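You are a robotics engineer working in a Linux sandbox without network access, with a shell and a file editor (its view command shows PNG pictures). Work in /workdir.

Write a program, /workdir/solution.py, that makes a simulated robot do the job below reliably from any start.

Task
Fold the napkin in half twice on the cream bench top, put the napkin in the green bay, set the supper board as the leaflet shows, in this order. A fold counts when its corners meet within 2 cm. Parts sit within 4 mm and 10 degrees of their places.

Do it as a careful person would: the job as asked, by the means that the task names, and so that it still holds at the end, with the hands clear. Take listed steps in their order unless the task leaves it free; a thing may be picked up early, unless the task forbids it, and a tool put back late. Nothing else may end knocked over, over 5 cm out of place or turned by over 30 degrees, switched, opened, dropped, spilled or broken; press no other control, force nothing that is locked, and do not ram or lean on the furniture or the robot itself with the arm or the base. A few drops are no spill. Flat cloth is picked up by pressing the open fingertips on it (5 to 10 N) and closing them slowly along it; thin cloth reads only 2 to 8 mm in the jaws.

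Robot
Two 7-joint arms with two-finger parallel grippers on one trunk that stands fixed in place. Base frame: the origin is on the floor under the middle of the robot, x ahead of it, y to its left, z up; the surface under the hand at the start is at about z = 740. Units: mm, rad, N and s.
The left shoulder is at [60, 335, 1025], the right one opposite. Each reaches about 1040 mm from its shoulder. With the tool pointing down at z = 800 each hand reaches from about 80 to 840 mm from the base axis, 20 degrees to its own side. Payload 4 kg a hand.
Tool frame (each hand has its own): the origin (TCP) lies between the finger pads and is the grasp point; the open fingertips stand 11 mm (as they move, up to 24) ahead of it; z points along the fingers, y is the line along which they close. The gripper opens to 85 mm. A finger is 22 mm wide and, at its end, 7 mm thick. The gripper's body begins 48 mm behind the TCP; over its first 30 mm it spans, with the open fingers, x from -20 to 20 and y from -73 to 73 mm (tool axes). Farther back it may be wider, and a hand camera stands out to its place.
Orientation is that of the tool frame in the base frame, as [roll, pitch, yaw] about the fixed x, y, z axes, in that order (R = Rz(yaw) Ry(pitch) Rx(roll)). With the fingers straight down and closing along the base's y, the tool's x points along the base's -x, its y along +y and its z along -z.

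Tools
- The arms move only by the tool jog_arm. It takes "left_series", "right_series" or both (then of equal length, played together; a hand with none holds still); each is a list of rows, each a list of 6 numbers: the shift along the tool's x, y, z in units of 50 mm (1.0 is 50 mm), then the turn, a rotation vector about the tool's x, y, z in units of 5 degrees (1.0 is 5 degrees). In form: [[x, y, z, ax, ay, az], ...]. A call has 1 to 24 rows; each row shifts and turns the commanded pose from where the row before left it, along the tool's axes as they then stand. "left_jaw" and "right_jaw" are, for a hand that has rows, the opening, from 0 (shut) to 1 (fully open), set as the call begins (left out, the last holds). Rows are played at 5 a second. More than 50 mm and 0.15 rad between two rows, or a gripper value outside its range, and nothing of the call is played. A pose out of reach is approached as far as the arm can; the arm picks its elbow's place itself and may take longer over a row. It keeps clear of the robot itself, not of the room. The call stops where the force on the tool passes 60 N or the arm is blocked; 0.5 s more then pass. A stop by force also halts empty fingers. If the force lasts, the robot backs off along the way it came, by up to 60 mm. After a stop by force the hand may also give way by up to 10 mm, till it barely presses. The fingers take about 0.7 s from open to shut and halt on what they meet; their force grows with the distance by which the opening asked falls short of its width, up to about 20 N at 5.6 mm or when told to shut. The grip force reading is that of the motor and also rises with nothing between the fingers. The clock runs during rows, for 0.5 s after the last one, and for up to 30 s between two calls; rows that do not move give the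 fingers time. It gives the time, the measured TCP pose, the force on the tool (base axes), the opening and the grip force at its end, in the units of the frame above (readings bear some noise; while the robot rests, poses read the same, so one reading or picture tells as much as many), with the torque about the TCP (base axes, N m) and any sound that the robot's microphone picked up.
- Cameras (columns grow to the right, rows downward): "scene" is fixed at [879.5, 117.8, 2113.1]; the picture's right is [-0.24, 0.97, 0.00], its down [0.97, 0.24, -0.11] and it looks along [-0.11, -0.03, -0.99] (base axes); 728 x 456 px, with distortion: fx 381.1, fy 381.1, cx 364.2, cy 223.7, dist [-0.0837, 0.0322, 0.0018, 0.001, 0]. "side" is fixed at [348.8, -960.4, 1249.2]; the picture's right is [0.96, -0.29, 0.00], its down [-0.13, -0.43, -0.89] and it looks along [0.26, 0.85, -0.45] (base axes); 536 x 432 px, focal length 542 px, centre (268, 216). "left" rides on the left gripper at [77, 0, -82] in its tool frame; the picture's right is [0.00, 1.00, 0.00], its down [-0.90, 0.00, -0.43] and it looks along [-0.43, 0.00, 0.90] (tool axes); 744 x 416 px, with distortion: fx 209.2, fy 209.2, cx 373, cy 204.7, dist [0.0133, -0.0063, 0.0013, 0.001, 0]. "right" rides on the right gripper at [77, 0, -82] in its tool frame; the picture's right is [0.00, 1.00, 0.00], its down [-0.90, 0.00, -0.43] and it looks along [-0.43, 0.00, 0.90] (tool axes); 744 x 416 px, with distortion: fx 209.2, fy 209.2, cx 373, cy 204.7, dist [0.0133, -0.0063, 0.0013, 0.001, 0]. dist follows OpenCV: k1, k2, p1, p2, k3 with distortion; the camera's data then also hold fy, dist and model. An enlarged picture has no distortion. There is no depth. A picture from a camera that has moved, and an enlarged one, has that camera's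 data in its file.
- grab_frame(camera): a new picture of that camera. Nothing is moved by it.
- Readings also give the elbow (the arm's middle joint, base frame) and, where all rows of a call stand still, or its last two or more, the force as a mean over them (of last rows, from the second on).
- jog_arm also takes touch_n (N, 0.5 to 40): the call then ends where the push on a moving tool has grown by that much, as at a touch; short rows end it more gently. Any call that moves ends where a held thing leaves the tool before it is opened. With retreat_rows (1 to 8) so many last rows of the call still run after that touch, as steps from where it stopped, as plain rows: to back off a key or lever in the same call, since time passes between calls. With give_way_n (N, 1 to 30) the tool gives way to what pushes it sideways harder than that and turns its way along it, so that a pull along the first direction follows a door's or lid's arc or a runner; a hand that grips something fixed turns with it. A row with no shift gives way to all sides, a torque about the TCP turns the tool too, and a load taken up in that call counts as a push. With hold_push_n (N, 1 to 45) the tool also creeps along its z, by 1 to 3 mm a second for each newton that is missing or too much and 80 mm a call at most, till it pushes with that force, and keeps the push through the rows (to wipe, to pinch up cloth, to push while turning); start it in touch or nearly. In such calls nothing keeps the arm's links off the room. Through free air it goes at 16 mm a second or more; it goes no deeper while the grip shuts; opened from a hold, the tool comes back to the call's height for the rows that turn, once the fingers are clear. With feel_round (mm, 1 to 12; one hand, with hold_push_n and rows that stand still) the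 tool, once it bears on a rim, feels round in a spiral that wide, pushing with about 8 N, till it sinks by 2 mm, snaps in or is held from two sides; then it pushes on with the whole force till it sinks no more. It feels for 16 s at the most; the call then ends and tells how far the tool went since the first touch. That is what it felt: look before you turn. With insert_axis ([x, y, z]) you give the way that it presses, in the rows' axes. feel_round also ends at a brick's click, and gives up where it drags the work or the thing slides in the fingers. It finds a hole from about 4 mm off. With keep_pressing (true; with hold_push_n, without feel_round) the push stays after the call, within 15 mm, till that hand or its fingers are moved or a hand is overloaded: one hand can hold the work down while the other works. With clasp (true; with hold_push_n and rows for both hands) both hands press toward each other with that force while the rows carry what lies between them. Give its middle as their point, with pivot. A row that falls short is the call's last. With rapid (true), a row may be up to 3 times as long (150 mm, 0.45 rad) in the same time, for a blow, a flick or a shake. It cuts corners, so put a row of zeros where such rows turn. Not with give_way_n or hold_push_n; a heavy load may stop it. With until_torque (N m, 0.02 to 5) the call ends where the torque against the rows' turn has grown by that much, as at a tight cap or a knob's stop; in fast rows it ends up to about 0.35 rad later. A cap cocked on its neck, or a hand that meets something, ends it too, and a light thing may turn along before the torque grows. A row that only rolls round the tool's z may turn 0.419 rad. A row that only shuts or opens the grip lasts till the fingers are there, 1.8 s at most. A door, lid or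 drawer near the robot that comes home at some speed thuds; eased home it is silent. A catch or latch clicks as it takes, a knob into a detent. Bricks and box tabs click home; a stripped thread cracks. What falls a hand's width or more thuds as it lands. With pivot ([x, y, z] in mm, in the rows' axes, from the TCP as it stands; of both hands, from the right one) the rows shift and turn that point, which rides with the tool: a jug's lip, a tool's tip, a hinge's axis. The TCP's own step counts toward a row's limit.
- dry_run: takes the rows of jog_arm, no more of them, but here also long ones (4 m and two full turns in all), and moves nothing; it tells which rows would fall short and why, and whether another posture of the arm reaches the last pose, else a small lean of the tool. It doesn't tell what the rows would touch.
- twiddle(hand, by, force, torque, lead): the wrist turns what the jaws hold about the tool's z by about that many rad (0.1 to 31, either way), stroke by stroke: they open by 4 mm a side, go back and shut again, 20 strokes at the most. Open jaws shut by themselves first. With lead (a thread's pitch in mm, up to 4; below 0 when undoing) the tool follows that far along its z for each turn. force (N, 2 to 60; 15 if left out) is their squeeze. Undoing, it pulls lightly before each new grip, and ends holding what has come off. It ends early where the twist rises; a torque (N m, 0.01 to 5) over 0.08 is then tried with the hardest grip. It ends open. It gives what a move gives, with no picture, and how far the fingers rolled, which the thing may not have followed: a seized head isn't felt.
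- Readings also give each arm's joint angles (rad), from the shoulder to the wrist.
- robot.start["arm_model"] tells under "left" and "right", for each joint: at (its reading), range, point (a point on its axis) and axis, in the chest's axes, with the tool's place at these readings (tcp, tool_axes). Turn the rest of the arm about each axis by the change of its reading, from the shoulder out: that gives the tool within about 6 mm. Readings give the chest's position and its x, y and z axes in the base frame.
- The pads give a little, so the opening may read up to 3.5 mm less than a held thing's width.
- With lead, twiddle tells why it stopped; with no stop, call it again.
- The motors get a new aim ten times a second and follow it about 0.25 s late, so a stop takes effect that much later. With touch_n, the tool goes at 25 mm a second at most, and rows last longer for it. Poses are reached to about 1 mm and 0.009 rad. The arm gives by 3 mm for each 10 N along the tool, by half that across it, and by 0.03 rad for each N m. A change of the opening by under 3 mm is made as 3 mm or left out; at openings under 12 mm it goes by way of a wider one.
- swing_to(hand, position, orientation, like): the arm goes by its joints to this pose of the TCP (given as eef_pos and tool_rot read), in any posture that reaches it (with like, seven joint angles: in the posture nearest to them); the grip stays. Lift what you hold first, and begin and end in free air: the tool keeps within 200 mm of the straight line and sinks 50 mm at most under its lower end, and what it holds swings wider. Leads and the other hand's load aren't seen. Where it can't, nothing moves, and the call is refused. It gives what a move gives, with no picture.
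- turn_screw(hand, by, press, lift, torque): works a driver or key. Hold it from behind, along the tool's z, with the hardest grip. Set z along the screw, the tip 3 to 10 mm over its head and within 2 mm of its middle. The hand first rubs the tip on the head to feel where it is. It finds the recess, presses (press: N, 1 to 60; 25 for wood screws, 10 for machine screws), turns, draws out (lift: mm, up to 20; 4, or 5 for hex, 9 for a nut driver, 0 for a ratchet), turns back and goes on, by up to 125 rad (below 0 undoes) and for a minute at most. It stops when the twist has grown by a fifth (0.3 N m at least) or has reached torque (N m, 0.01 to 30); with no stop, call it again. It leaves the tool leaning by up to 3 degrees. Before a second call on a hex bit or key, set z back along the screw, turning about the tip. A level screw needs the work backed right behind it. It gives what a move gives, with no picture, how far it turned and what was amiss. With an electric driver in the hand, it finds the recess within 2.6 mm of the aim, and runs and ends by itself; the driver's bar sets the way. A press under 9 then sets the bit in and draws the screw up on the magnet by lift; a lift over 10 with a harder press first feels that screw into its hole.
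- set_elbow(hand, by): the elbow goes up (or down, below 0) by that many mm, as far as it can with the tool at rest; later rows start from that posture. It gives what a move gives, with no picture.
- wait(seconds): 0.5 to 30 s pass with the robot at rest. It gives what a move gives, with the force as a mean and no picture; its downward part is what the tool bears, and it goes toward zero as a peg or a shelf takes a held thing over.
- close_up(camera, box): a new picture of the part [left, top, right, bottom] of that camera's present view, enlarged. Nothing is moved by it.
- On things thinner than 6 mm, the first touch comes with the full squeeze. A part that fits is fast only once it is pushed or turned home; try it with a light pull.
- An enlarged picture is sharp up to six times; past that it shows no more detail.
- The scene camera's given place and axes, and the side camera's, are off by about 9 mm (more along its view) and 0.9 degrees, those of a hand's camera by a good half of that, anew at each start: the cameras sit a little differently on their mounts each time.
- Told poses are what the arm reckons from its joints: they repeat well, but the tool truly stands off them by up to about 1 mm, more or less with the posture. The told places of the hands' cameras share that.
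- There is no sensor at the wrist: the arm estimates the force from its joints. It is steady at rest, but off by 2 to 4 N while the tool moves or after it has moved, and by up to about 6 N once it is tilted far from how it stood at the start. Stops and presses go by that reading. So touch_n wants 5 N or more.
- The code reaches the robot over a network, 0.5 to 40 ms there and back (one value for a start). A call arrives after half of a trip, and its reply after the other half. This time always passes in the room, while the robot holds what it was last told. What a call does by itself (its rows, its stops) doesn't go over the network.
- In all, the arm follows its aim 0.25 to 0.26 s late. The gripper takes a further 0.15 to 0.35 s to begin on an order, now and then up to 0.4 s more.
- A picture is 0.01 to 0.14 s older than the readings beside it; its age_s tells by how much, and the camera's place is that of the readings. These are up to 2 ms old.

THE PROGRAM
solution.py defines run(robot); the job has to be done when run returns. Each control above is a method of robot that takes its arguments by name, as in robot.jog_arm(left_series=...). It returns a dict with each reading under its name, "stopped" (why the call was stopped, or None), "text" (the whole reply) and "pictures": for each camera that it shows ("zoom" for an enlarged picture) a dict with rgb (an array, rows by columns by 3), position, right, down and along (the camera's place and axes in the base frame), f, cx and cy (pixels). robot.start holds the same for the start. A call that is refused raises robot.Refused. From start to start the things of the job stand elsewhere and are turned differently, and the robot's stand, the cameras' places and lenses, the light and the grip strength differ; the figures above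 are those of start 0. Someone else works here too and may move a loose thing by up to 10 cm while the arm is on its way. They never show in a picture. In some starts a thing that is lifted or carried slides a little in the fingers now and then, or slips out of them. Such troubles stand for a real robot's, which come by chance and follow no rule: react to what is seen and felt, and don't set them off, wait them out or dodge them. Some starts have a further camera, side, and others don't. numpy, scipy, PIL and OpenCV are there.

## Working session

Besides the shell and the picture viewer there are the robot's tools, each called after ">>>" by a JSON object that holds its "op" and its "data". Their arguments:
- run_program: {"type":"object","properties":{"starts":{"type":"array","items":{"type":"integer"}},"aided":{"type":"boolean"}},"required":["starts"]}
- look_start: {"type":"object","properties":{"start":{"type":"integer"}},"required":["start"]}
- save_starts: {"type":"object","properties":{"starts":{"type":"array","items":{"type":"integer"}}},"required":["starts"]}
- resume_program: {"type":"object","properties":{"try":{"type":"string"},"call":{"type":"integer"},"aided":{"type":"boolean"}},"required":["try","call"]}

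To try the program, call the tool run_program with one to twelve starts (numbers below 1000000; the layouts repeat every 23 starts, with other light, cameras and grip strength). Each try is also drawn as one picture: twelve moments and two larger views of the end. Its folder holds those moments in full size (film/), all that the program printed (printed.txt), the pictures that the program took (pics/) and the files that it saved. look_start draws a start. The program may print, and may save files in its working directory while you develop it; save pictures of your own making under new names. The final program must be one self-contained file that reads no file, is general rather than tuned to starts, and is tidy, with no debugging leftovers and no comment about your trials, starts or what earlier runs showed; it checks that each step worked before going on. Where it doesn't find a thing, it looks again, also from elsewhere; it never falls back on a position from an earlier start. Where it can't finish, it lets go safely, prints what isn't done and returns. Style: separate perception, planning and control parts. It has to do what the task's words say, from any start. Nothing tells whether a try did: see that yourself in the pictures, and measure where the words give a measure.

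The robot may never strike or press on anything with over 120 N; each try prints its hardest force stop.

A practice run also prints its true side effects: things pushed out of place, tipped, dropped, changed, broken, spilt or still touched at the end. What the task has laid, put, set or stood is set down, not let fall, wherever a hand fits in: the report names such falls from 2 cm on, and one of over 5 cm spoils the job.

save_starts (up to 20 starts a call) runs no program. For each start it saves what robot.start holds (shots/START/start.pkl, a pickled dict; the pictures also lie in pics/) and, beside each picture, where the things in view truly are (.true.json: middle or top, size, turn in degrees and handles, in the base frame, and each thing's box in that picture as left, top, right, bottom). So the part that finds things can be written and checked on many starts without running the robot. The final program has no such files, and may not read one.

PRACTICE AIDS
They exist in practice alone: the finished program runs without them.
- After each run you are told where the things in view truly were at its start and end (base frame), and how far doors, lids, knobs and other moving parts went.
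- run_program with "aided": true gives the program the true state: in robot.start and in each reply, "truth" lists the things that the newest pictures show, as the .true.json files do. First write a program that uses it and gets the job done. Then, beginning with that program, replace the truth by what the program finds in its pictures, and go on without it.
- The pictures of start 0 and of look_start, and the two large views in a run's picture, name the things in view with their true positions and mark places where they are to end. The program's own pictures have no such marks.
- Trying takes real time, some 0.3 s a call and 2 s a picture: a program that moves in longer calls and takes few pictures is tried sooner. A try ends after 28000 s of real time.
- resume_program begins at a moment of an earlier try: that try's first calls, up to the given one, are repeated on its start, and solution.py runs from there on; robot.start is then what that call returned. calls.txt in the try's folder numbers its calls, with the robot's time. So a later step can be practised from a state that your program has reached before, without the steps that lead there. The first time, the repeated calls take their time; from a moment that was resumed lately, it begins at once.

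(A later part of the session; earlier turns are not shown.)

```bash
cd /workdir && cat src/9_job_cloth.py; cat devlib.py dev_cloth.py
```

```text
ROUNDS = 30         # moves that spreading the napkin may take
ATTEMPTS = 8        # folds that may come out badly


class Folder:
    """Spreads the napkin, folds it twice and lays it in the bay."""

    def __init__(self, place):
        self.place, self.rig = place, place.rig
        self.middle = self.find()
        self.hands = sorted(HANDS, key=lambda hand: -norm(self.middle - self.rig.arms[hand].shoulder))
        self.arms = [self.rig.arms[hand] for hand in self.hands]
        self.pair = [self.rig.arms[hand] for hand in HANDS]
        self.hand, self.arm = self.hands[1], self.arms[1]
        self.room = self.last = self.cloth = self.leg = None

    def find(self):
        """Where the napkin lies, as the scene camera shows it, or else a hand's over either end of the bench."""
        rig, bench = self.rig, self.place.bench
        for end in (None, 330, -330, 0):
            if end is None:
                rig.rest(*HANDS)
                view = rig.look("scene")
            else:
                point = bench.out([-120, end, 0])
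                hand = min(HANDS, key=lambda each: norm(point - rig.arms[each].shoulder))
                rig.rest(other(hand))
                view = rig.view_past_fingers(hand, point, 620)
            try:
                return Cloth(view, bench, 620).middle
            except Failure:
                continue
        raise Failure("the napkin was not found")

    def look(self, height=2.0, distances=(620, 620, 680), hand=None):
        """The whole napkin, seen from above."""
        hand = hand or self.hand
        self.rig.rest(other(hand))
        for distance in distances:
            view = self.rig.view_past_fingers(hand, self.middle, distance)
            cloth = Cloth(view, Pose.level(self.middle, self.place.bench.yaw, height), 380)
            self.middle = (cloth.outline.min(0) + cloth.outline.max(0)) / 2
            DBG(SNAPC(view, cloth, self.place.bench))
            self.cloth = cloth
            if cloth.whole:
                break
        return cloth

    def draw(self, pulls):
        """Pinches the napkin with each hand that has a pull, draws it along and lets go."""
        rig, ways = self.rig, {}
        DBG("  draw", {h: self.place.bench.into(p.points[np.linspace(0, len(p.points) - 1, 4).astype(int)])[:, :2].round().astype(int).tolist() for h, p in pulls.items()})
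        for hand, pull in pulls.items():
            rig.hover(hand, pull.poses(rig.arms[hand])[0], 42)
        for hand, pull in pulls.items():
            for inward, opening in ((0, 42), (12, 54), (-6, 48)):
                pinch, poses = pull.poses(rig.arms[hand], inward)
                if rig.pinch({hand: pinch}, opening, 8):
                    ways[hand] = poses
                    break
        if len(ways) == len(pulls):
            rig.follow(ways, step=22, turn=0.12)
            DBG("   drawn", [(rig.pose(h).p - ways[h][-1].p, rig.width(h)) for h in ways])
            end = np.mean([pull.points[-1] for pull in pulls.values()], 0)
            self.middle = end - 160 * unit(sum(toward(pull.headings[-1]) for pull in pulls.values()))
        rig.unpinch(list(pulls), 38)

    def slide(self, start, goal):
        """Presses on a spot of the napkin and slides it to a goal."""
        side = self.arm.outward(goal)
        self.rig.stroke(self.hand, shove_poses(self.arm, Pose.level(start, side), Pose.level(goal, side), 10), 10, 6)

    def hang(self, edge):
        """Lifts the napkin by the two corners of an edge and lays it out flat."""
        pulls = dict(zip(HANDS, plan_hang(self.pair, self.arms, self.room, edge)))
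        self.draw({hand: pulls[hand] for hand in self.hands})

    def open_out(self, cloth, edges):
        """Hangs the napkin by one of these edges, or else pulls on it so that this may be done."""
        strains = [strain(self.pair, [tip.spot for tip in edge]) + 9 * (min(self.room.inside(tip.spot, OVERHANG + 40) for tip in edge) < 10)
                   for edge in edges]
        DBG("  strains", np.round(strains, 2).tolist())
        if min(strains, default=np.inf) < 1.1:
            doubts = [sum(not tip.true for tip in edge) for edge in edges]
            self.hang(edges[np.argmin(np.where(np.less(strains, 1.1), np.add(strains, doubts), np.inf))])
            return
        self.last = plan_fetch(self.arm, self.pair, self.room, cloth, edges) or plan_opening(self.arm, self.room, cloth, self.last)
        if self.last:
            self.draw({self.hand: self.last})

    def spread(self):
        """Lays the napkin out flat where both hands can fold it. Returns the last look and the frame of the fold.

        Once it lies about flat, its corners are slid out to a square. A corner may stay tucked
        under: it falls open when the napkin is lifted for the fold.
        """
        tried = []
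        for _ in range(ROUNDS):
            cloth = self.look()
            corners = cloth.corners()
            frame = fit_square(corners)
            goals = square_corners(frame)
            spokes = (goals - frame.p) / (DIAGONAL / 2)
            lacks = np.linalg.norm(goals - [above(tip.p) for tip in corners], axis=1)
            line, effort = fold_frame(self.arms, frame)
            DBG("  corners", "".join("T" if tip.true else "-" for tip in corners), np.round([np.degrees(tip.angle) for tip in corners]), lacks.round(), round(effort, 2), cloth.chord(line).round(), cloth.chord(line.turned(np.pi / 2)).round())
            about_flat = cloth.share > 0.66 and np.sort(lacks)[2] < 70 and lacks.max() < 110
            if about_flat and effort > 1.6:
                berth = min((plan_berth(self.arms, self.room, each) for each in quarter_turns(frame)),
                            key=lambda each: fold_frame(self.arms, each)[1] + norm(each.p - frame.p) / 700)
                DBG("  berth", self.place.bench.into(berth.p)[:2], self.place.bench.into(frame.p)[:2], round(np.degrees(wrap(berth.yaw - frame.yaw, np.pi / 2))))
                self.slide(*plan_slide(corners, frame, berth))
                continue
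            if about_flat:
                tries = np.array([sum(each @ spoke > 0.7 for each in tried) for spoke in spokes])
                wanted = (lacks > np.choose(tries, (14, 24, 34, np.inf), mode="clip")) & (lacks < [90 if tip.true else 70 for tip in corners])
                needs = lacks * wanted * (self.room.inside(goals - 30 * spokes, OVERHANG + 40) > 8)
                if needs.any():
                    index = needs.argmax()
                    DBG("  slide", index)
                    self.slide(corners[index].p - 24 * toward(corners[index].outward), goals[index] - 18 * spokes[index])
                    tried.append(spokes[index])
                    continue
                if np.sort(lacks)[2] < 45 and cloth.share > 0.82 and cloth.chord(line).min() > 138:
                    return cloth, line
            self.open_out(cloth, free_edges(corners, about_flat))
            tried = []
        raise Failure("the napkin could not be spread out")

    def shove(self, start, goal, hand=None, opening=80.0):
        """Slides the folded napkin as a whole. Returns whether that was needed."""
        hand = hand or self.hand
        if norm(flat(goal.p - start.p)) < 6 and abs(wrap(goal.yaw - start.yaw)) < 0.08:
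            return False
        self.rig.stroke(hand, shove_poses(self.rig.arms[hand], start, goal, opening), opening, 4)
        self.middle = goal.p
        return True

    def locate(self, yaw, height=5.0, hand=None):
        """Looks at the folded napkin. Returns the frame of its outline whose x axis is nearest to a direction."""
        frame = self.look(height, (420, 540) if height < 6 else (340, 480), hand).box()[0]
        return Pose.level(frame.p, yaw + wrap(frame.yaw - yaw, np.pi / 2), height)

    def bring(self, frame, goal):
        """Slides the folded napkin till it lies about in a frame. Returns its frame then."""
        for _ in range(3):
            if norm(flat(goal.p - frame.p)) < 25 and abs(wrap(goal.yaw - frame.yaw)) < 0.2:
                break
            self.shove(frame, goal, opening=70)
            frame = self.locate(goal.yaw, frame.p[2] - TOP)
        return frame

    def take_line(self, cloth, frame):
        """Pinches both ends of the white line along a frame's x axis.

        Returns each hand's pleat, with x along the line, and the pose that it pinches in.
        """
        marks = []
        for sign, reach in zip((-1, 1), cloth.chord(frame)):
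            cross = cloth.onto_line(frame.along(sign * (reach - 36)).turned(np.pi / 2)).turned(-np.pi / 2)
            marks.append(cloth.onto_line(cross.along(sign * (RIDGE - 3 * CELL))).p)
        yaw = bearing(marks[1] - marks[0])
        leans = fold_leans(self.arms, above(np.mean(marks, 0)), np.array(yaw))
        pinches = [fingertips(above(mark), tool_axes(yaw, float(lean))) for mark, lean in zip(marks, leans)]
        DBG("  spots", frame.into(marks)[:, :2].round().tolist(), np.degrees(leans), LOCAL(Pose.level(np.mean(marks, 0), yaw)))
        self.rig.pleat(dict(zip(self.hands, pinches)), FIRST_GATHER)
        return [Pose.level(mark, yaw) for mark in marks], pinches

    def fold_once(self):
        """Makes the first fold. Returns the strip's frame, with x from its closed edge to its open one, or None.

        Both hands pinch up the fold's line, draw it taut and lay the hanging cloth down.
        """
        rig = self.rig
        cloth, frame = self.spread()
        DBG("SPREAD", Spy.me.n)
        side = np.sign(frame.into(self.arm.shoulder)[1])
        pleats, pinches = self.take_line(cloth, frame)
        line = pleats[0].blend(pleats[1], 0.5)
        slack = np.clip(2 * RIDGE + 2 - norm(pleats[1].p - pleats[0].p), 0, 24)
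        spots = [pleat.along(sign * slack / 2).p for pleat, sign in zip(pleats, (-1, 1))]
        for stage, moves in enumerate(laying_ways(side * line.R[:, 1])):
            if stage < 2 and not rig.holds(*HANDS):
                rig.unpinch(self.hands, FIRST_GATHER + 6, 5)
                return None
            rig.follow({hand: [held_pose(arm, pinch.into(pleat.p), spot + move.p, move.R @ pinch.R, 4) for move in moves]
                        for hand, arm, pleat, spot, pinch in zip(self.hands, self.arms, pleats, spots, pinches)},
                       step=(12, 22, 16)[stage], turn=0.08)
            rig.pause(HANDS, 2)
            DBG("  at", [rig.width(h) for h in self.hands], stage and SIDEV(rig, above(frame.p + moves[-1].p, 70 if stage < 2 else 20), 240), LOCAL(line))
        rig.slip_off(HANDS)
        self.middle = frame.p
        strip = self.locate(line.yaw - side * np.pi / 2)
        DBG("FOLD1", Spy.me.n, LOCAL(line))
        return strip

    def strip_flaw(self, frame):
        """By how much the strip, as last seen, is out of true."""
        flaws = [self.cloth.gap(frame, leg, 1) for leg in (-1, 1)] + [self.cloth.askew(*STRIP)]
        DBG("  flaw1", np.round(flaws), LOCAL(frame))
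        return max(flaws)

    def open_strip(self, frame):
        """Undoes the first fold, by the corners of the strip's top layer."""
        if self.cloth.askew(*STRIP) < 60:
            DBG("UNDO1", Spy.me.n)
            frame = self.bring(frame, plan_unfolding(self.pair, self.room, frame))
            self.hang([self.cloth.top_corner(frame, leg) for leg in (-1, 1)])

    def smooth_strip(self, frame):
        """Presses on both ends of the strip and draws them apart till it lies flat. Returns its frame."""
        for stroke in range(4):
            frame = self.locate(frame.yaw)
            outward = self.arms[0].outward(frame.p)
            line = Pose.level(frame.out([25, 0, 0]), outward + wrap(frame.yaw + np.pi / 2 - outward, np.pi))
            reaches = self.cloth.chord(line)
            DBG("  smooth", reaches, LOCAL(frame))
            if stroke == 3 or not 150 < reaches.sum() < STRIP[1] - 6:
                return frame
            leans = fold_leans(self.arms, line.p, np.array(line.yaw))
            hold = self.rig.press({hand: fingertips(line.out([x, 0, 4]), tool_axes(line.yaw, float(lean)), 64)
                                   for hand, x, lean in zip(self.hands, (28 - reaches[0], reaches[1] - 28), leans)}, 64, 5)
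            shift = (SIDE + 16 - reaches.sum()) / 2 * line.R[:, 0]
            self.rig.follow({hand: [self.rig.pose(hand).moved(sign * shift)] for hand, sign in zip(self.hands, (-1, 1))},
                            step=6, **hold)
            self.rig.follow({hand: [self.rig.pose(hand).raised(70)] for hand in HANDS})

    def take_strip(self, frame):
        """Pinches the strip across its middle and lifts it a little.

        Returns the pleat's frame, the pinch, and how far the legs then reach: those of the upper and
        the lower layer, to the right and the left. The lower shows only where it is the longer.
        """
        rig, hand, cloth = self.rig, self.hand, self.cloth
        marks = [cloth.onto_line(frame.along(x)).p for x in (-45, 55)]
        X, SECOND_GATHER = VARIANT()
        line = Pose.level(marks[0] + (X + 45) / 100 * (marks[1] - marks[0]), bearing(marks[1] - marks[0]), 3)
        pinch = pinch_across(self.arm, line, SECOND_GATHER)
        DBG("  strip", X, SECOND_GATHER, frame.into(line.p)[:2], round(np.degrees(wrap(line.yaw - frame.yaw))), LOCAL(line))
        if rig.pleat({hand: pinch}, SECOND_GATHER):
            rig.move(hand, pinch.raised(62), step=12)
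            rig.pause([hand], 2)
        if not rig.holds(hand):
            return line, pinch, np.full((2, 2), np.nan)
        view = rig.look(hand)
        cloth = Cloth(view, line, 200)
        DBG(SNAPG(view, cloth, line))
        hems = [line.along(57 - X).turned(side * np.pi / 2) for side in (-1, 1)]
        reaches, ledges = np.array([(cloth.chord(hem)[1], cloth.ledge(hem)) for hem in hems]).T
        upper = reaches - np.maximum(ledges, 0)
        lower = np.where(ledges > 3, reaches, np.minimum(upper + 6 - ledges[::-1], reaches))
        DBG("  lifted", rig.width(hand), upper.round(), lower.round(), NOTCH(cloth, line), LOCAL(line))
        return line, pinch, np.array([upper, lower])

    def fold_again(self, frame, allowed):
        """Makes the second fold. Returns the square's frame, or None if the strip is left as it is.

        The square's x axis is the strip's. `self.leg` tells whether its other hem lies to the left or the right.
        """
        rig, hand = self.rig, self.hand
        for more in range(5):
            if pinch_across(self.arm, frame.along(30), SECOND_GATHER) is None or not self.can_smooth(frame):
                frame = self.bring(frame, plan_strip(self.arms, self.room, frame))
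            line, pinch, legs = self.take_strip(frame)
            bottom = min((0, 1), key=lambda half: stagger(legs, half))
            if stagger(legs, bottom) < allowed + more:
                break
            rig.move(hand, pinch.raised(20), step=12)
            rig.unpinch([hand], SECOND_GATHER + 6, 7)
            frame = self.smooth_strip(frame)
            if self.strip_flaw(frame) > allowed + 4:
                return frame, False
        else:
            return frame, False
        poses, yaw = ironing_way(self.arm, self.room, pinch, above(line.p), bottom)
        rig.move(hand, pinch.raised(SIDE / 2), step=25)
        rig.move(hand, *rig.way(hand, poses[0]), step=25, turn=0.12)
        rig.move(hand, poses[1], step=20, turn=0.1)
        rig.pause([hand], 2)
        DBG("  hang", bottom, rig.width(hand), round(norm(rig.pose(hand).p - poses[1].p)), SIDEV(rig, poses[1].p - 50 * UP, 220))
        rig.move(hand, *poses[2:], step=16)
        rig.slip_off([hand])
        self.middle, self.leg = above(poses[-1].p - SIDE / 5 * self.place.bench.R[:, 0]), 1 - 2 * bottom
        frame = self.locate(yaw, 8)
        DBG("FOLD2", Spy.me.n, LOCAL(frame))
        return frame, True

    def can_smooth(self, frame):
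        yaws = frame.yaw + np.array([0.5, -0.5]) * np.pi
        return fold_costs(self.arms, np.tile(above(frame.p), (2, 1)), yaws).min() < 1.8

    def square_flaw(self, frame):
        """By how much the twice folded napkin, as last seen, is out of true."""
        flaws = self.cloth.gap(frame, self.leg, 2), self.cloth.askew(*SQUARE)
        DBG("  flaw2", np.round(flaws), LOCAL(frame))
        return max(flaws)

    def open_square(self, frame):
        """Undoes the second fold. Returns the strip's frame."""
        rig, hand, leg = self.rig, self.hand, self.leg
        DBG("UNDO2", Spy.me.n)
        strip = plan_strip(self.arms, self.room, frame, leg)
        for opening in (34, 28, 40):
            frame = self.bring(frame, strip.along(0, leg * SIDE / 4))
            hem = frame.turned(leg * np.pi / 2)
            pinch, poses = turning_way(self.arm, frame, leg, self.cloth.chord(hem)[1] - np.nan_to_num(self.cloth.ledge(hem)))
            if rig.pinch({hand: pinch}, opening, 5):
                rig.move(hand, *poses[:3], step=18)
                DBG("  page", rig.width(hand), SIDEV(rig, above(frame.p, 60), 200), LOCAL(frame))
                rig.move(hand, *poses[3:], step=18)
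                DBG("  page", rig.width(hand), SIDEV(rig, above(strip.p, 20), 240), LOCAL(frame))
            rig.slip_off([hand])
            self.middle = strip.p
            frame = self.locate(frame.yaw, 8)
            if self.cloth.askew(*SQUARE) > 35:
                break
        return self.smooth_strip(frame)

    def fold(self):
        """Folds the napkin twice, and opens again what comes out badly. Returns the square's frame."""
        strip = None
        for attempt in range(ATTEMPTS):
            allowed = 11 + 0.6 * attempt
            strip = strip or self.fold_once()
            if strip is None:
                continue
            frame, folded = self.fold_again(strip, allowed) if self.strip_flaw(strip) < allowed else (strip, False)
            if not folded:
                strip = self.open_strip(frame)
            elif self.square_flaw(frame) < allowed + 3 and not FORCE():
                return frame
            else:
                strip = self.open_square(frame)
        raise Failure("the napkin's corners could not be made to meet")

    def apex(self, frame):
        """A square's frame, turned so that x points to its closed corner."""
        return frame.turned(np.pi + self.leg * np.pi / 4)

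    def square(self, apex, height=8.0, hand=None):
        """The folded napkin's frame, with x toward the corner that is nearest to a direction."""
        return self.locate(apex + np.pi / 4, height, hand).turned(-np.pi / 4)

    def deliver(self, frame):
        rig, frame = self.rig, self.apex(frame)
        plan = plan_delivery(rig.arms, self.place.board, frame.p)
        DBG("  delivery", plan.hand, self.place.bench.into(plan.start.p), self.place.bench.into(plan.route[-1].p), round(np.degrees(wrap(plan.start.yaw - self.place.bench.yaw))))
        if self.shove(frame, plan.start, opening=60):
            frame = self.square(plan.start.yaw)
        hand = plan.hand
        rig.rest(other(hand))
        pinch, poses = plan.poses(rig.arms[hand], frame)
        rig.pleat({hand: pinch.raised(6)}, 78, 22)
        DBG("  ", PEEK(rig, hand, self.place.bench))
        rig.move(hand, *poses, step=14)
        DBG("  ", rig.width(hand), PEEK(rig, hand, self.place.bench))
        rig.touch(hand, rig.pose(hand).raised(-20), 20)
        rig.pause([hand], 4, 72, hold_push_n=4, insert_axis=rig.downward(hand))
        rig.move(hand, rig.pose(hand).raised(70), step=14)
        self.middle = self.place.board.out(BAY_MIDDLE)
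        frame = self.square(plan.route[-1].yaw, DECK + 8, hand)
        goal = Pose.level(self.place.board.out(BAY_MIDDLE), frame.yaw - wrap(frame.yaw - self.place.board.yaw - np.pi / 4, np.pi / 2))
        DBG("  in bay", goal.into(frame.p)[:2], round(np.degrees(wrap(frame.yaw - goal.yaw))))
        if norm(goal.into(frame.p)[:2]) < 30 and self.shove(frame, goal, hand, 60):
            frame = self.square(goal.yaw, DECK + 8, hand)
        DBG("  flaw3", round(self.cloth.gap(frame.turned(np.pi - self.leg * np.pi / 4), self.leg, 2)))


import pickle
LOG = open('log.txt', 'w')
def DBG(*a): print(*a, file=LOG, flush=True)
class Spy:
    def __init__(s, robot):
        s.r = robot; s.start = dict(robot.start); s.Refused = robot.Refused; s.n = 0; Spy.me = s; s.truth = {}
        s.take(s.start)
        if 'scene' not in s.start['pictures'] or s.start.get('time', 0) > 0:
            s.start['pictures'] = {c: s.grab_frame(camera=c)['pictures'][c] for c in ('scene', 'left', 'right', 'side')}
    def take(s, out):
        s.time = out.get('time', getattr(s, 'time', 0))
        if out.get('truth'):
            s.last = out['truth']
            for t in out['truth']: s.truth[t['name']] = t
    def __getattr__(s, name):
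        def call(**k):
            out = getattr(s.r, name)(**k); s.n += 1; s.take(out)
            if out.get('stopped') and 'as much as was asked' not in out['stopped']: DBG('   STOP', s.n, out['stopped'][11:95])
            return out
        return call
def TRUE(kind, pose, tool):
    mid = pose.out([0, 0, kind.height / 2 if kind is not CARROT else 9.3]) if kind is not CANDLE else pose.out([0, 0, 26])
    c = [np.array(t['centre'], float) for t in getattr(Spy.me, 'last', []) if t['name'] == kind.name]
    return ('true', tool.R.T @ (min(c, key=lambda p: norm(p - mid)) - mid)) if c else ''
def true_bench():
    t = Spy.me.truth['cream bench top']; return Pose.level(t['top'], np.radians(t['yaw'] + 90))
def true_corners(): return np.array(Spy.me.truth['napkin']['own_corners'], float)
SNAP = [0]
def snap(view, centre, yaw, tag='', half=260):
    pts = grid(Pose.level(centre, yaw), half, half, 1.0)[::-1, ::-1]
    im = np.nan_to_num(np.dstack([view.sample(view.rgb[..., k], pts) for k in (2, 1, 0)])).astype(np.uint8).copy()
    if 'napkin' in Spy.me.truth:
        for i, c in enumerate(Pose.level(centre, yaw).into(true_corners())):
            cv2.putText(im, str(i), (int(half - c[1]) + 4 * i - 6, int(half - c[0]) - 4), 0, .45, (255, 0, 0), 1); cv2.circle(im, (int(half - c[1]), int(half - c[0])), 2, (0, 255, 0), -1)
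    cv2.putText(im, tag, (4, 18), 0, .6, (0, 0, 0), 2); cv2.imwrite('o%02d.png' % SNAP[0], im); SNAP[0] += 1
np.set_printoptions(precision=1, suppress=True, legacy='1.25')
def SNAPC(view, c, bench, half=330):
    fr = Pose.level(bench.out([-70, 330, 0]), bench.yaw, 2) if bench.into(c.middle)[1] > 60 else Pose.level(c.middle, bench.yaw, 2)
    pts = grid(fr, half, half, 1.5)[::-1, ::-1]
    im = np.nan_to_num(np.dstack([view.sample(view.rgb[..., k], pts) for k in (2, 1, 0)])).astype(np.uint8).copy()
    f = lambda P: tuple(int(x) for x in ((half - fr.into(P)[:2]) / 1.5)[::-1])
    tips = c.tips(); s = ''
    for t in tips:
        cv2.line(im, f(t.p), f(t.p + 20 * toward(t.outward)), (0, 255, 255), 2); cv2.putText(im, '%d' % (100 * t.lattice), f(t.p + 30 * toward(t.outward)), 0, .6, (0, 0, 0), 2)
    if 'napkin' in Spy.me.truth:
        C = true_corners()
        for i, q in enumerate(C): cv2.circle(im, f(q), 3, (0, 255, 0), -1); cv2.putText(im, str(i), f(q), 0, .6, (255, 0, 0), 2)
        s = ' '.join('%d,%d,%d' % tuple(q) for q in bench.into(C)) + ' ' + ' '.join(f'{i}{j}:{norm(C[i] - C[j]):.0f}' for i in range(4) for j in range(i) if norm(C[i] - C[j]) < 80)
    cv2.imwrite('o%02d.png' % SNAP[0], im); SNAP[0] += 1
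    fr, hf = c.box()
    return 'o%02d t%d n%d %.2f %s box %.0f %.0f | %s' % (SNAP[0] - 1, Spy.me.time, Spy.me.n, c.share, '' if c.whole else 'CUT', *(2 * hf), s)
def GAPS(C): return ' '.join(f'{i}{j}:{norm(C[i] - C[j]):.0f}' for i in range(4) for j in range(i) if norm(C[i] - C[j]) < 80)
def PEEK(rig, hand, bench):
    if 'napkin' not in Spy.me.truth: return ''
    v = rig.look(hand); cv2.imwrite('s%02d.png' % NS[0], v.rgb[::2, ::2, ::-1].astype(np.uint8)); NS[0] += 1
    C = true_corners(); return 's%02d z ' % (NS[0] - 1) + ' '.join('%d' % (q[2] - TOP) for q in C) + ' ' + GAPS(C)
NS = [0]
def SIDEV(rig, point, half=130, tag='', cam='side'):
    if cam not in rig.lenses: cam = 'scene'
    v = rig.look(cam, point + np.array([(sx * half, sy * half, sz * half * 0.6) for sx in (-1, 1) for sy in (-1, 1) for sz in (-1, 1)]) * 0.62)
    if 'napkin' not in Spy.me.truth: return ''
    im = v.rgb[..., ::-1].astype(np.uint8).copy(); C = true_corners()
    for i, q in enumerate(v.project(C)): cv2.putText(im, str(i), tuple(int(x) for x in q), 0, .5, (255, 0, 0), 2)
    cv2.putText(im, tag, (60, 18), 0, .6, (0, 0, 0), 2); cv2.imwrite('s%02d.png' % NS[0], im); NS[0] += 1
    return 's%02d %s z ' % (NS[0] - 1, tag) + ' '.join('%d' % (q[2] - TOP) for q in C) + ' ' + GAPS(C)
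class FakePlace:
    def __init__(s, rig):
        s.rig = rig; rig.look('scene'); s.bench = true_bench()
        s.board = Pose.level(s.bench.out([-110, -170, 0]), s.bench.yaw - np.pi / 2)
def quick(robot):
    rig = Rig(Spy(robot)); key = round(float(rig.lenses['left'].f), 1), round(float(rig.lenses['scene'].f), 1)
    if key in CAL:
        place = FakePlace(rig)
        for c in rig.mounts: rig.mounts[c], rig.tints[c] = (np.array(x) for x in CAL[key][c])
    else:
        place = Workplace(rig); DBG('CAL[%r] = %r' % (key, {c: (rig.mounts[c].round(4).tolist(), rig.tints[c].round(3).tolist()) for c in rig.mounts}))
    f = Folder.__new__(Folder); f.place, f.rig = place, rig; f.middle = above(true_corners().mean(0))
    if norm(true_corners() - true_corners().mean(0)) < 400: f.middle = above(Spy.me.truth['napkin']['centre'])
    f.hands = sorted(HANDS, key=lambda hand: -norm(f.middle - rig.arms[hand].shoulder))
    f.arms = [rig.arms[h] for h in f.hands]; f.hand, f.arm = f.hands[1], f.arms[1]; f.last = None; f.pair = [rig.arms[h] for h in HANDS]
    f.room = Room(Surroundings(place.bench, place.board, []))
    return rig, f
CAL = {}
CAL[(209.2, 381.1)] = {'scene': ([0.0, 0.0, 0.0, 0.0, 0.0, 0.0], [-0.046, -0.002]), 'left': ([3.3044, -3.0781, 1.4102, 1.0903, -0.341, 0.9611], [-0.028, 0.013]), 'right': ([3.2907, 4.0438, 1.1519, 1.1622, -1.0307, 0.5878], [-0.032, 0.01]), 'side': ([0.0, 0.0, 0.0, 0.0, 0.0, 0.0], [0.0, 0.0])}
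def TIPV(rig, hand, tag='', half=50):
    v = rig.look(hand, rig.pose(hand).out(np.array([(x, y, 22) for x in (-10, 45) for y in (-half, half)])))
    im = v.rgb[..., ::-1].astype(np.uint8).copy(); C = true_corners()
    cv2.putText(im, tag, (90, 30), 0, 1, (0, 0, 0), 2); cv2.imwrite('s%02d.png' % NS[0], im); NS[0] += 1
    return 's%02d %s z ' % (NS[0] - 1, tag) + ' '.join('%d' % (q[2] - TOP) for q in C) + ' ' + GAPS(C)
def LOCAL(frame): return str(frame.into(true_corners()).round().astype(int).tolist()).replace(' ', '') if 'napkin' in Spy.me.truth else ''
NG = [0]
def SNAPG(view, c, frame):
    pts = grid(frame, 170, 170, 1.0)[::-1, ::-1]
    im = np.nan_to_num(np.dstack([view.sample(view.rgb[..., k], pts) for k in (2, 1, 0)])).astype(np.uint8).copy()
    for q in frame.into(c.outline)[::4]: cv2.circle(im, (int(170 - q[1]), int(170 - q[0])), 0, (0, 255, 255), -1)
    if 'napkin' in Spy.me.truth:
        for i, q in enumerate(frame.into(true_corners())): cv2.circle(im, (int(170 - q[1]), int(170 - q[0])), 2, (0, 255, 0), -1)
    cv2.imwrite('g%02d.png' % NG[0], im); NG[0] += 1
    return 'g%02d n%d' % (NG[0] - 1, Spy.me.n)

NV = [0]
def VARIANT():
    NV[0] += 1; k = (NV[0] + int(abs(Spy.me.start['left_eef_pos'][0]) * 10)) % 4
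    return ((20, 66), (32, 56), (32, 66), (20, 56))[k]
NF = [1]
def FORCE():
    NF[0] -= 1; return NF[0] >= 0
def NOTCH(cloth, line):
    q = line.into(cloth.outline); q = q[q[:, 0] > 10]
    try: return round(np.median(q[(np.abs(q[:, 1]) > 40) & (np.abs(q[:, 1]) < 70), 0]) - q[np.abs(q[:, 1]) < 35, 0].min())
    except Exception: return -99
def run(robot):
    rig = Rig(Spy(robot))
    try:
        place = Workplace(rig)
        DBG('CAL[%r] = %r' % ((round(float(rig.lenses['left'].f), 1), round(float(rig.lenses['scene'].f), 1)), {c: (rig.mounts[c].round(4).tolist(), rig.tints[c].round(3).tolist()) for c in rig.mounts}))
        setter = Setter(place); setter.survey([step.kind for step in LEAFLET])
        folder = Folder(place)
        setter.clear_way(folder.middle)
        folder.room = Room(setter.world())
        folder.deliver(folder.fold()); DBG('DONE', Spy.me.n)
    except Failure as e:
        print(e); DBG(e)
```

```bash
cd /workdir && cat src/8_job_board.py; cat pk.py t30.py ed.py lg.py
```

```text
# ======================================================================================
# The job
# ======================================================================================

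class Workplace:
    """Finds the bench and the board, and calibrates the hands' cameras on the board."""

    def __init__(self, rig):
        self.rig = rig
        rig.rest(*HANDS)
        rough = self.search_board()
        seats = rough.out([105, 0, DECK])
        self.near, self.far = sorted(HANDS, key=lambda hand: norm(seats - rig.arms[hand].shoulder))
        self.board = self.calibrate(rough)
        self.bench = self.locate_bench()

    def search_board(self):
        rig = self.rig
        board = find_board(rig.look("scene"))
        for hand, side in ((hand, side) for side in (0.0, 0.7, -0.7) for hand in HANDS):
            if board is not None:
                return board
            spot = above(rig.arms[hand].shoulder + 650 * toward(side))
            board = find_board(rig.view_from_above(hand, spot, 520, 600))
            rig.rest(hand)
        raise Failure("the supper board was not found")

    def overview(self, hand, board):
        """A view of the whole board, from which the camera's colour cast is taken."""
        rig = self.rig
        view = rig.view_from_above(hand, board.p, 420, 200)
        rig.tints[hand] += bench_colour(view, board) - BENCH_COLOUR
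        return view

    def calibrate(self, board):
        rig, hand = self.rig, self.near
        for _ in range(3):
            views = [self.overview(hand, board)]
            board = find_board(views[0]) or board
            board, _, _ = fit_board(views, board, rig.mounts[hand], (16, 8))
            seats = board.out([105, 0, DECK])
            views += [rig.view_from_above(hand, seats, 260, 105, turn, lean)
                      for turn, lean in ((0, 0.25), (1.2, 0.1), (-1.2, 0.1))]
            board, mount, agree = fit_board(views, board, rig.mounts[hand], (12, 8, 4, 3, 2), free_mount=True)
            if agree > 700:
                break
        else:
            raise Failure("the hand's camera could not be calibrated on the board")
        rig.mounts[hand] = mount
        rig.rest(hand)
        views = [self.overview(self.far, board), rig.view_from_above(self.far, board.p, 300, 140, lean=0.3)]
        _, mount, agree = fit_board(views, board, np.zeros(6), (16, 10, 6, 3, 2), False, True)
        if agree > 250:
            rig.mounts[self.far] = mount
        rig.rest(self.far)
        return board

    def locate_bench(self):
        """The bench from the fixed camera, shifted by that camera's error at the board."""
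        view = self.rig.look("scene")
        seen = find_board(view) or self.board
        self.rig.tints["scene"] += bench_colour(view, seen) - BENCH_COLOUR
        return find_bench(view, seen).moved(self.board.p - seen.p)

    def refit_board(self, view, hand):
        """Follows the board, which is loose, in a view of a part of it. Returns whether it showed."""
        for reaches, enough in (((3, 2), 90), ((12, 6, 3, 2), 160)):
            board, _, agree = fit_board([view], self.board, self.rig.mounts[hand], reaches)
            DBG("  refit", reaches, agree, board.p - self.board.p)
            if agree > enough:
                self.board = board
                return True
        return False


@dataclass
class Hold:
    """A part in a hand: its pose in the tool, and that pose as the hand's camera alone would have it."""
    step: Step
    plan: Transfer
    shape: Kind
    pose: Pose
    seen: Pose


class Setter:
    """Sets the loose parts on the board."""

    def __init__(self, place):
        self.place, self.rig = place, place.rig
        self.loose, self.seated, self.phantoms = [], [], []
        self.free_spot = None

    def world(self, without=None):
        parts = [part for part in self.loose + self.seated if part is not without]
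        return Surroundings(self.place.bench, self.place.board, parts)

    def add_loose(self, part):
        self.loose = [old for old in self.loose if not same_spot(old, part)] + [part]

    def note(self, view):
        """Brings the list of loose parts up to date with a view."""
        for part in find_parts(view, self.place.board):
            on_bench = np.all(np.abs(self.place.bench.into(part.pose.p)[:2]) < np.array(BENCH_SIZE) / 2 + 10)
            doubtful = part.support < 0.45 and any(same_spot(part, ghost) for ghost in self.phantoms)
            if on_bench and not doubtful and not any(same_spot(part, done) for done in self.seated):
                self.add_loose(part)

    def survey(self, wanted):
        """Looks over the bench from one place after another till the wanted kinds are found."""
        board, bench = self.place.board, self.place.bench
        middle = bench.into(board.p)
        spots = ((-120, 70), (-40, -240), (-150, -120), (-100, 260), (80, -280), (0, 0), (-150, -330), (60, 300))
        for x, y in spots:
            spot = bench.out(middle + [x, y, 0])
            hand = min(HANDS, key=lambda name: norm(spot - self.rig.arms[name].shoulder)
                       + 150 * (name != self.place.near))
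            self.rig.rest(other(hand))
            self.note(self.rig.view_from_above(hand, spot, 400, 230))
            if all(sum(part.kind is kind for part in self.loose) >= wanted.count(kind) for kind in wanted):
                return

    def seat_pose(self, step):
        """Where a part belongs; one that goes on another follows that one's place."""
        pose = step.pose(self.place.board)
        if step.stacked:
            pose.p[:2] = self.seated[-1].pose.p[:2]
        return pose

    def next_stop(self, step, part):
        """The step itself; but a part that may lie askew on the board is first stood on the bench."""
        board = self.place.board
        if (self.free_spot is None or not floor_height(board, part.pose.p)
                or norm(part.pose.p - step.pose(board).p) < 2.0 or part.pose.p[2] > TOP + DECK + RIM):
            return step
        return Step(step.kind, tuple(board.into(self.free_spot.p)), play=0, turn=self.free_spot.yaw - board.yaw)

    def sight(self, hand, part):
        """A close look at a resting part. Returns it as it lies, or None if it isn't there."""
        view = self.rig.look(hand, surround(part, 17))
        return with_star_turn(view, track_part(view, part, resting_motions(part.kind)))

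    def approach(self, step):
        """Brings a hand over the part, as it lies when the hand gets there.

        Returns the part, the step that it takes next, and the plan for that.
        """
        rig, kind = self.rig, step.kind
        for _ in range(8):
            if not any(part.kind is kind for part in self.loose):
                self.survey([kind])
            part = max((part for part in self.loose if part.kind is kind),
                       key=lambda part: part.support, default=None)
            if part is None:
                break
            plan = plan_transfer(rig.arms, self.world(part), part, self.seat_pose(self.next_stop(step, part)))
            rig.rest(other(plan.hand))
            rig.travel(plan.hand, plan.grasp(part).raised(HOVER), opening=kind.grip_width + SPARE)
            rig.pause([plan.hand])
            self.loose.remove(part)
            self.note(rig.look(plan.hand, part.pose.p + lathe(((150, 0),), 8)))
            close = self.sight(plan.hand, part)
            DBG("  approach", kind.name, plan.hand, close and (close.pose.p - part.pose.p, round(close.support, 2)))
            if close is not None:
                self.add_loose(close)
                stop, arm = self.next_stop(step, close), {plan.hand: rig.arms[plan.hand]}
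                return close, stop, plan_transfer(arm, self.world(close), close, self.seat_pose(stop))
            self.phantoms.append(part)
        raise Failure(f"the {kind.name} was not found")

    def pick(self, step):
        """Takes hold of a part. Returns the hold, or None if that failed."""
        rig, kind = self.rig, step.kind
        part, stop, plan = self.approach(step)
        hand = plan.hand
        rig.travel(hand, plan.grasp(part).raised(HOVER), clear=0)
        rig.move(hand, plan.grasp(part).raised(kind.height - kind.grip_height + 10), step=30)
        rig.pause([hand])
        seen, hold = self.sight(hand, part), None
        if seen is not None and norm(seen.pose.p - part.pose.p) < 3:
            grasp = plan.grasp(part).moved((seen.pose.p - part.pose.p) / 2)
            rig.touch(hand, grasp, 2, step=4)
            if norm(rig.pose(hand).p - grasp.p) < 4:
                for opening in closing_steps(kind):
                    rig.grip([hand], opening)
                hold = self.measure_hold(stop, plan, part)
        if hold is None:
            DBG("  pick failed", seen and seen.pose.p - part.pose.p, rig.width(hand), rig.pose(hand).p - plan.grasp(part).p)
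            self.let_go(hand, kind)
            return None
        self.loose.remove(part)
        if not floor_height(self.place.board, part.pose.p):
            self.free_spot = part.pose
        return hold

    def measure_hold(self, step, plan, part):
        """How a part that still rests on its surface sits between the closed fingers."""
        rig, hand, kind = self.rig, plan.hand, part.kind
        tool = rig.pose(hand)
        if kind is not PIE and abs(rig.width(hand) + 1 - kind.grip_width) > 4:
            return None
        pose = Pose(part.pose.p, spin(plan.pick_yaw))
        shape = squeezed(kind, tool.R[:, 1] @ pose.R, rig.width(hand))
        view = rig.look(hand, surround(part, 12))
        rested = track_part(view, Part(shape, pose), resting_motions(kind))
        DBG("  hold", rig.width(hand), rig.reading[hand + "_grasp_force"], rested and (tool.R.T @ (rested.pose.p - pose.p), round(rested.support, 2)))
        if rested is None:
            return None
        seen = fit_outlines(view, shape, rested.pose, sliding_motions(kind, tool))
        return Hold(step, plan, shape, tool.inverse() @ rested.pose, tool.inverse() @ seen.pose)

    def still_held(self, hold):
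        """Looks at the part in the hand, and takes in how far it has slid."""
        rig, hand, kind = self.rig, hold.plan.hand, hold.step.kind
        rig.pause([hand])
        if kind is not PIE and rig.width(hand) < closing_steps(kind)[-1] + 3:
            DBG("  lost", rig.width(hand), (rig.pose(hand) @ hold.pose).p)
            return False
        tool = rig.pose(hand)
        before = Part(hold.shape, tool @ hold.seen)
        view = rig.look(hand, surround(before, 16))
        motions = sliding_motions(kind, tool)
        now = track_part(view, before, motions)
        if now is None:
            DBG("  lost or unseen", rig.width(hand), (rig.pose(hand) @ hold.pose).p)
            return kind is not PIE
        still = fit_outlines(view, hold.shape, before.pose, motions[1:2], (1.5, 1.0))
        slide = tool.inverse() @ now.pose @ hold.seen.inverse()
        DBG("  held", rig.width(hand), slide.out(hold.seen.p) - hold.seen.p, np.degrees(rotvec(slide.R))[1].round(1), round(now.support, 2), round(still.support, 2), TRUE(kind, tool @ hold.pose, tool))
        if still.support < 0.7 * now.support:
            hold.pose, hold.seen = slide @ hold.pose, slide @ hold.seen
        return True

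    def let_go(self, hand, kind):
        self.rig.grip([hand], kind.grip_width + SPARE)
        self.rig.move(hand, self.rig.pose(hand).raised(HOVER), step=20)
        self.rig.pause([hand])

    def target(self, hold):
        """The tool's pose with the held part in its seat."""
        seat = self.seat_pose(hold.step)
        return Pose(seat.p, spin(seat.yaw + hold.plan.seat_turn)) @ hold.pose.inverse()

    def carry(self, hold):
        """Takes a part, as low as is clear, to just over its seat. Returns whether it is still held."""
        rig, hand, step = self.rig, hold.plan.hand, hold.step
        start = rig.pose(hand)
        rig.move(hand, start.raised(10), step=5)
        if not self.still_held(hold):
            return False
        target = self.target(hold)
        load = np.vstack([gripper_points(step.kind.grip_width), hold.pose.out(footprint(step.kind))])
        hover = target.raised(self.world().carrying_height(start, target, load, step.sink + 14))
        DBG("  lift", hover.p[2] - start.p[2])
        for _ in range(3):
            lifted = Pose(np.r_[rig.pose(hand).p[:2], hover.p[2]], rig.pose(hand).R)
            stopped = rig.move(hand, lifted, *rig.way(hand, hover, lifted), target.raised(step.sink + 14), step=30)
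            if not self.still_held(hold):
                return False
            if not stopped:
                break
        return True

    def lower(self, hold):
        """Lowers a part into its seat, trying a little to each side if it meets the rim."""
        rig, hand, step = self.rig, hold.plan.hand, hold.step
        for x, y in ((0, 0), (0, 0), (1, 0), (-1, 0), (0, 1), (0, -1), (2, 0), (-2, 0), (0, 0)):
            if (x, y) == (0, 0):
                rig.move(hand, self.target(hold).raised(step.sink + 14), step=10)
                if not self.still_held(hold):
                    return
                if step in LEAFLET and not step.stacked:
                    self.place.refit_board(rig.look(hand, self.seat_pose(step).p + lathe(((95, 0),), 8)), hand)
            target = self.target(hold)
            target = target.moved(step.play * flat(target.R @ [x, y, 0]))
            rig.settle(hand, target.raised(step.sink + 4), step=12)
            rig.touch(hand, target.raised(-5.0), 7.0, step=1.5 if step.sink < 10 else 2.5)
            DBG("  gap", (x, y), rig.pose(hand).p - target.p, rig.reading[hand + "_ft_force"])
            if rig.pose(hand).p[2] - target.p[2] < max(2.8, step.sink / 3) or not step.play:
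                return
            rig.move(hand, rig.pose(hand).raised(3))
        rig.touch(hand, self.target(hold), 0)

    def is_seated(self, step, part):
        seat = step.pose(self.place.board)
        turn = wrap(part.pose.yaw - seat.yaw, step.kind.period) if step.kind.period else 0.0
        DBG("  seated", seat.into(part.pose.p), round(np.degrees(turn)), round(part.support, 2))
        return norm(part.pose.p - seat.p) < (3.5 if step.stacked else 2.8) and abs(turn) < np.radians(7)

    def set_part(self, step):
        for _ in range(8):
            hold = self.pick(step)
            if hold is None:
                continue
            hand = hold.plan.hand
            if self.carry(hold):
                self.lower(hold)
            last_seen = self.rig.pose(hand) @ hold.pose
            self.let_go(hand, step.kind)
            part = self.sight(hand, Part(step.kind, self.seat_pose(hold.step)))
            DBG(step.kind.name, self.rig.reading["time"], part is not None)
            if part is not None and step not in LEAFLET:
                self.add_loose(part)
                return
            if part is not None and self.is_seated(step, part):
                self.seated.append(part)
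                return
            height = floor_height(self.place.board, last_seen.p)
            self.add_loose(part or Part(step.kind, Pose.level(last_seen.p, last_seen.yaw, height), 2.0))
        raise Failure(f"the {step.kind.name} could not be set in its place")

    def clear_way(self, napkin):
        """Stands the parts that lie between the napkin and the bay somewhere else on the bench."""
        bay, run_up = bay_entry(self.place.board, napkin)
        for part in list(self.loose):
            x, y, _ = bay.into(part.pose.p)
            if part.kind is not REST and x < 0 and abs(y) < 120 + part.kind.radius:
                spot = plan_parking(self.rig.arms[self.place.near], Room(self.world(part)), bay, part)
                DBG("clear", part.kind.name, self.place.bench.into(spot))
                part.support = 3.0
                self.set_part(Step(part.kind, tuple(self.place.board.into(spot)), play=0))

    def set_board(self):
        for step in LEAFLET:
            self.set_part(step)


import sys,cv2,numpy as np
# pk.py cell cols run_start:file ...   montage of chosen pictures (optional crop share c=0.8)
w=int(sys.argv[1]); cols=int(sys.argv[2]); ims=[]; crop=1.0
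for a in sys.argv[3:]:
    if a.startswith('c='): crop=float(a[2:]); continue
    r,fs=a.split(':'); run,s=r.split('_')
    for f in fs.split(','):
        im=cv2.imread(f'runs/{run}_start{s}/{f}.png')
        if im is None: continue
        H,W=im.shape[:2]; im=im[int(H*(1-crop)/2):int(H*(1+crop)/2),int(W*(1-crop)/2):int(W*(1+crop)/2)]
        im=cv2.resize(im,(w,int(w*H/W)),interpolation=cv2.INTER_AREA); cv2.putText(im,f'{s} {f}',(3,im.shape[0]-5),0,.5,(0,0,0),2); ims.append(im)
h=max(i.shape[0] for i in ims); ims=[np.pad(i,((0,h-i.shape[0]),(0,0),(0,0))) for i in ims]
while len(ims)%cols: ims.append(ims[0]*0)
cv2.imwrite('v/m.png',np.vstack([np.hstack(ims[i:i+cols]) for i in range(0,len(ims),cols)]))
# offline: looks of a run (o-lines) -> (line, View, true corners)
import sys,re,os,glob,json,pickle
os.chdir('/workdir'); src=''.join(open(f).read() for f in sorted(glob.glob('src/[1-4]*.py')))
def DBG(*a): pass
exec(compile(src,'src','exec'))
from tru import things
def pic(path):
    j=json.load(open(path.replace('.png','.json'))); j['rgb']=cv2.imread(path)[:,:,::-1].copy(); return j
def looks(d):
    L=open(f'runs/{d}/log.txt').read().split('\n'); s=int(d.split('start')[1])
    b=[t for t in things(s%23) if t['name']=='cream bench top'][0] if s>29 else [t for t in things(s) if t['name']=='cream bench top'][0]
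    bench=Pose.level(b['top'],np.radians(b['yaw']+90))
    cal=eval([l for l in L if l.startswith('CAL')][0].split('] = ')[1])
    calls=open(f'runs/{d}/calls.txt').read().split('\n')
    zs=[int(c.split()[0].rstrip(':.')) for c in calls if 'close_up' in c]; cams=['right' if s%23 in (5,19) else 'left']*len(zs)
    F=sorted(glob.glob(f'runs/{d}/pics/*_zoom.png')); assert len(F)==len(zs),(len(F),len(zs))
    out=[];stage=0
    for l in L:
        w=l.split()
        if w and w[0] in('SPREAD','FOLD1','FOLD2','DONE'): stage={'SPREAD':1,'FOLD1':2,'FOLD2':3,'DONE':4}[w[0]]
        if re.match(r'[og]\d\d ',l):
            n=int([x for x in w if re.match(r'n\d+$',x)][0][1:]); i=min(range(len(zs)),key=lambda i:abs(zs[i]-n))
            C=bench.out(np.array([[float(x) for x in t.split(',')] for t in l.split('|')[1].split()[:4]])) if '|' in l and l.split('|')[1].strip() else None
            out.append(dict(name=w[0],line=l,stage=stage,C=C,view=(lambda i=i:View(pic(F[i]),np.array(cal[cams[i]][0]),cal[cams[i]][1])),bench=bench,cam=cams[i]))
    return out
def ortho(v,fr,half,step):
    pts=grid(fr,half,half,step)[::-1,::-1]
    return np.nan_to_num(np.dstack([v.sample(v.rgb[...,k],pts) for k in (2,1,0)])).astype(np.uint8).copy()
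def tile(ims,cols,path='v/m.png'):
    ims=list(ims)
    while len(ims)%cols: ims.append(ims[0]*0)
    cv2.imwrite(path,np.vstack([np.hstack(ims[i:i+cols]) for i in range(0,len(ims),cols)]))
def mx(c): return int(max(np.linalg.norm(a-b) for a in c for b in c))
def sub(path, old, new, count=1):
    s=open(path).read(); assert old in s, (path, old[:50]); open(path,'w').write(s.replace(old,new,count))
def cut(path, a, b, new):
    s=open(path).read(); i=s.index(a); j=s.index(b,i) if b else len(s); open(path,'w').write(s[:i]+new+s[j:])
G,T,V,VC,P,PC,C,JB,JC=('src/'+n+'.py' for n in '1_geometry 2_things 3_perception 4_perception_cloth 5_planning 6_planning_cloth 7_control 8_job_board 9_job_cloth'.split())
import sys,re,glob,json
import numpy as np
# lg.py run [starts] : compact history
def C(l):
    m=re.findall(r'\[\[-?\d+,-?\d+,-?\d+\].*\]\]',l); return np.array(json.loads(m[-1])) if m else None
def mx(c): return int(max(np.linalg.norm(a-b) for a in c for b in c))
for d in sorted(glob.glob(f'runs/{sys.argv[1]}_start*'),key=lambda d:int(d.split('start')[1])):
    s=d.split('start')[1]
    if len(sys.argv)>2 and s not in sys.argv[2:]: continue
    out=[]; L=open(d+'/log.txt').read().split('\n'); stage=0
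    for l in L:
        w=l.split()
        if not w: continue
        if w[0] in('SPREAD','FOLD1','FOLD2','DONE'): out.append(w[0][0]+w[0][-1]+'@'+w[1]); stage={'SPREAD':1,'FOLD1':2,'FOLD2':3,'DONE':4}[w[0]]
        elif re.match(r'o\d+ ',l):
            if stage==0: out.append(f'|{w[0][1:]}:{w[3][1:]}')
            elif '|' in l and l.split('|')[1].strip():
                c=np.array([[int(x) for x in t.split(',')] for t in l.split('|')[1].split()[:4]]); D=np.linalg.norm(c[:,None]-c,axis=2)
                if mx(c)>380 and np.sort(D,axis=1)[:,1].min()>100: out.append(f'|{w[0][1:]}:{w[3][1:]}')
                elif mx(c)<150: out.append(f'<{mx(c)}>')
                else:
                    p=min(((D[0,1],D[2,3]),(D[0,3],D[1,2])),key=sum); out.append('<%d/%d>'%p)
        elif w[0]=='corners': out.append(w[1]+str(max(int(float(x)) for x in l.split('[')[2].split(']')[0].split())))
        elif w[0]=='draw': out.append('HANG' if l.count('[[')==2 else 'pull')
        elif w[0]=='slide': out.append('sl')
        elif w[0] in('UNDO1','UNDO2'): out.append(w[0]+'@'+w[1]); stage=1
        elif w[0] in('flaw1','flaw2'): out.append('f'+w[0][-1]+'['+','.join(str(int(float(x))) for x in l.split('[')[1].split(']')[0].split())+']')
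        elif w[0]=='flaw3': out.append('f3='+w[1])
        elif w[0]=='berth': out.append('berth')
        elif w[0]=='page': out.append('page'+w[1])
        elif w[0]=='strip': out.append('V%s,%s'%(w[1],w[2]))
        elif w[0]=='lifted': b=re.findall(r'\[([^\[\]]*)\]',l)[:2]; out.append('L'+'|'.join(','.join(x.replace('.','').split()) for x in b)+'n'+l.split(']')[2].split()[0])
        elif w[0]=='hang': out.append('b'+w[1])
        elif w[0]=='smooth': out.append('sm')
        elif w[0]=='pleat': out.append('P'+'/'.join(re.findall(r"', (\d+\.\d)",l)))
        elif w[0]=='pinch' and w[2]=='0.0,': out.append('MISS')
        elif 'STOP' in l or 'short' in l or l.startswith('the '): out.append('!'+l.strip()[:30])
    print(s,' '.join(out))
```

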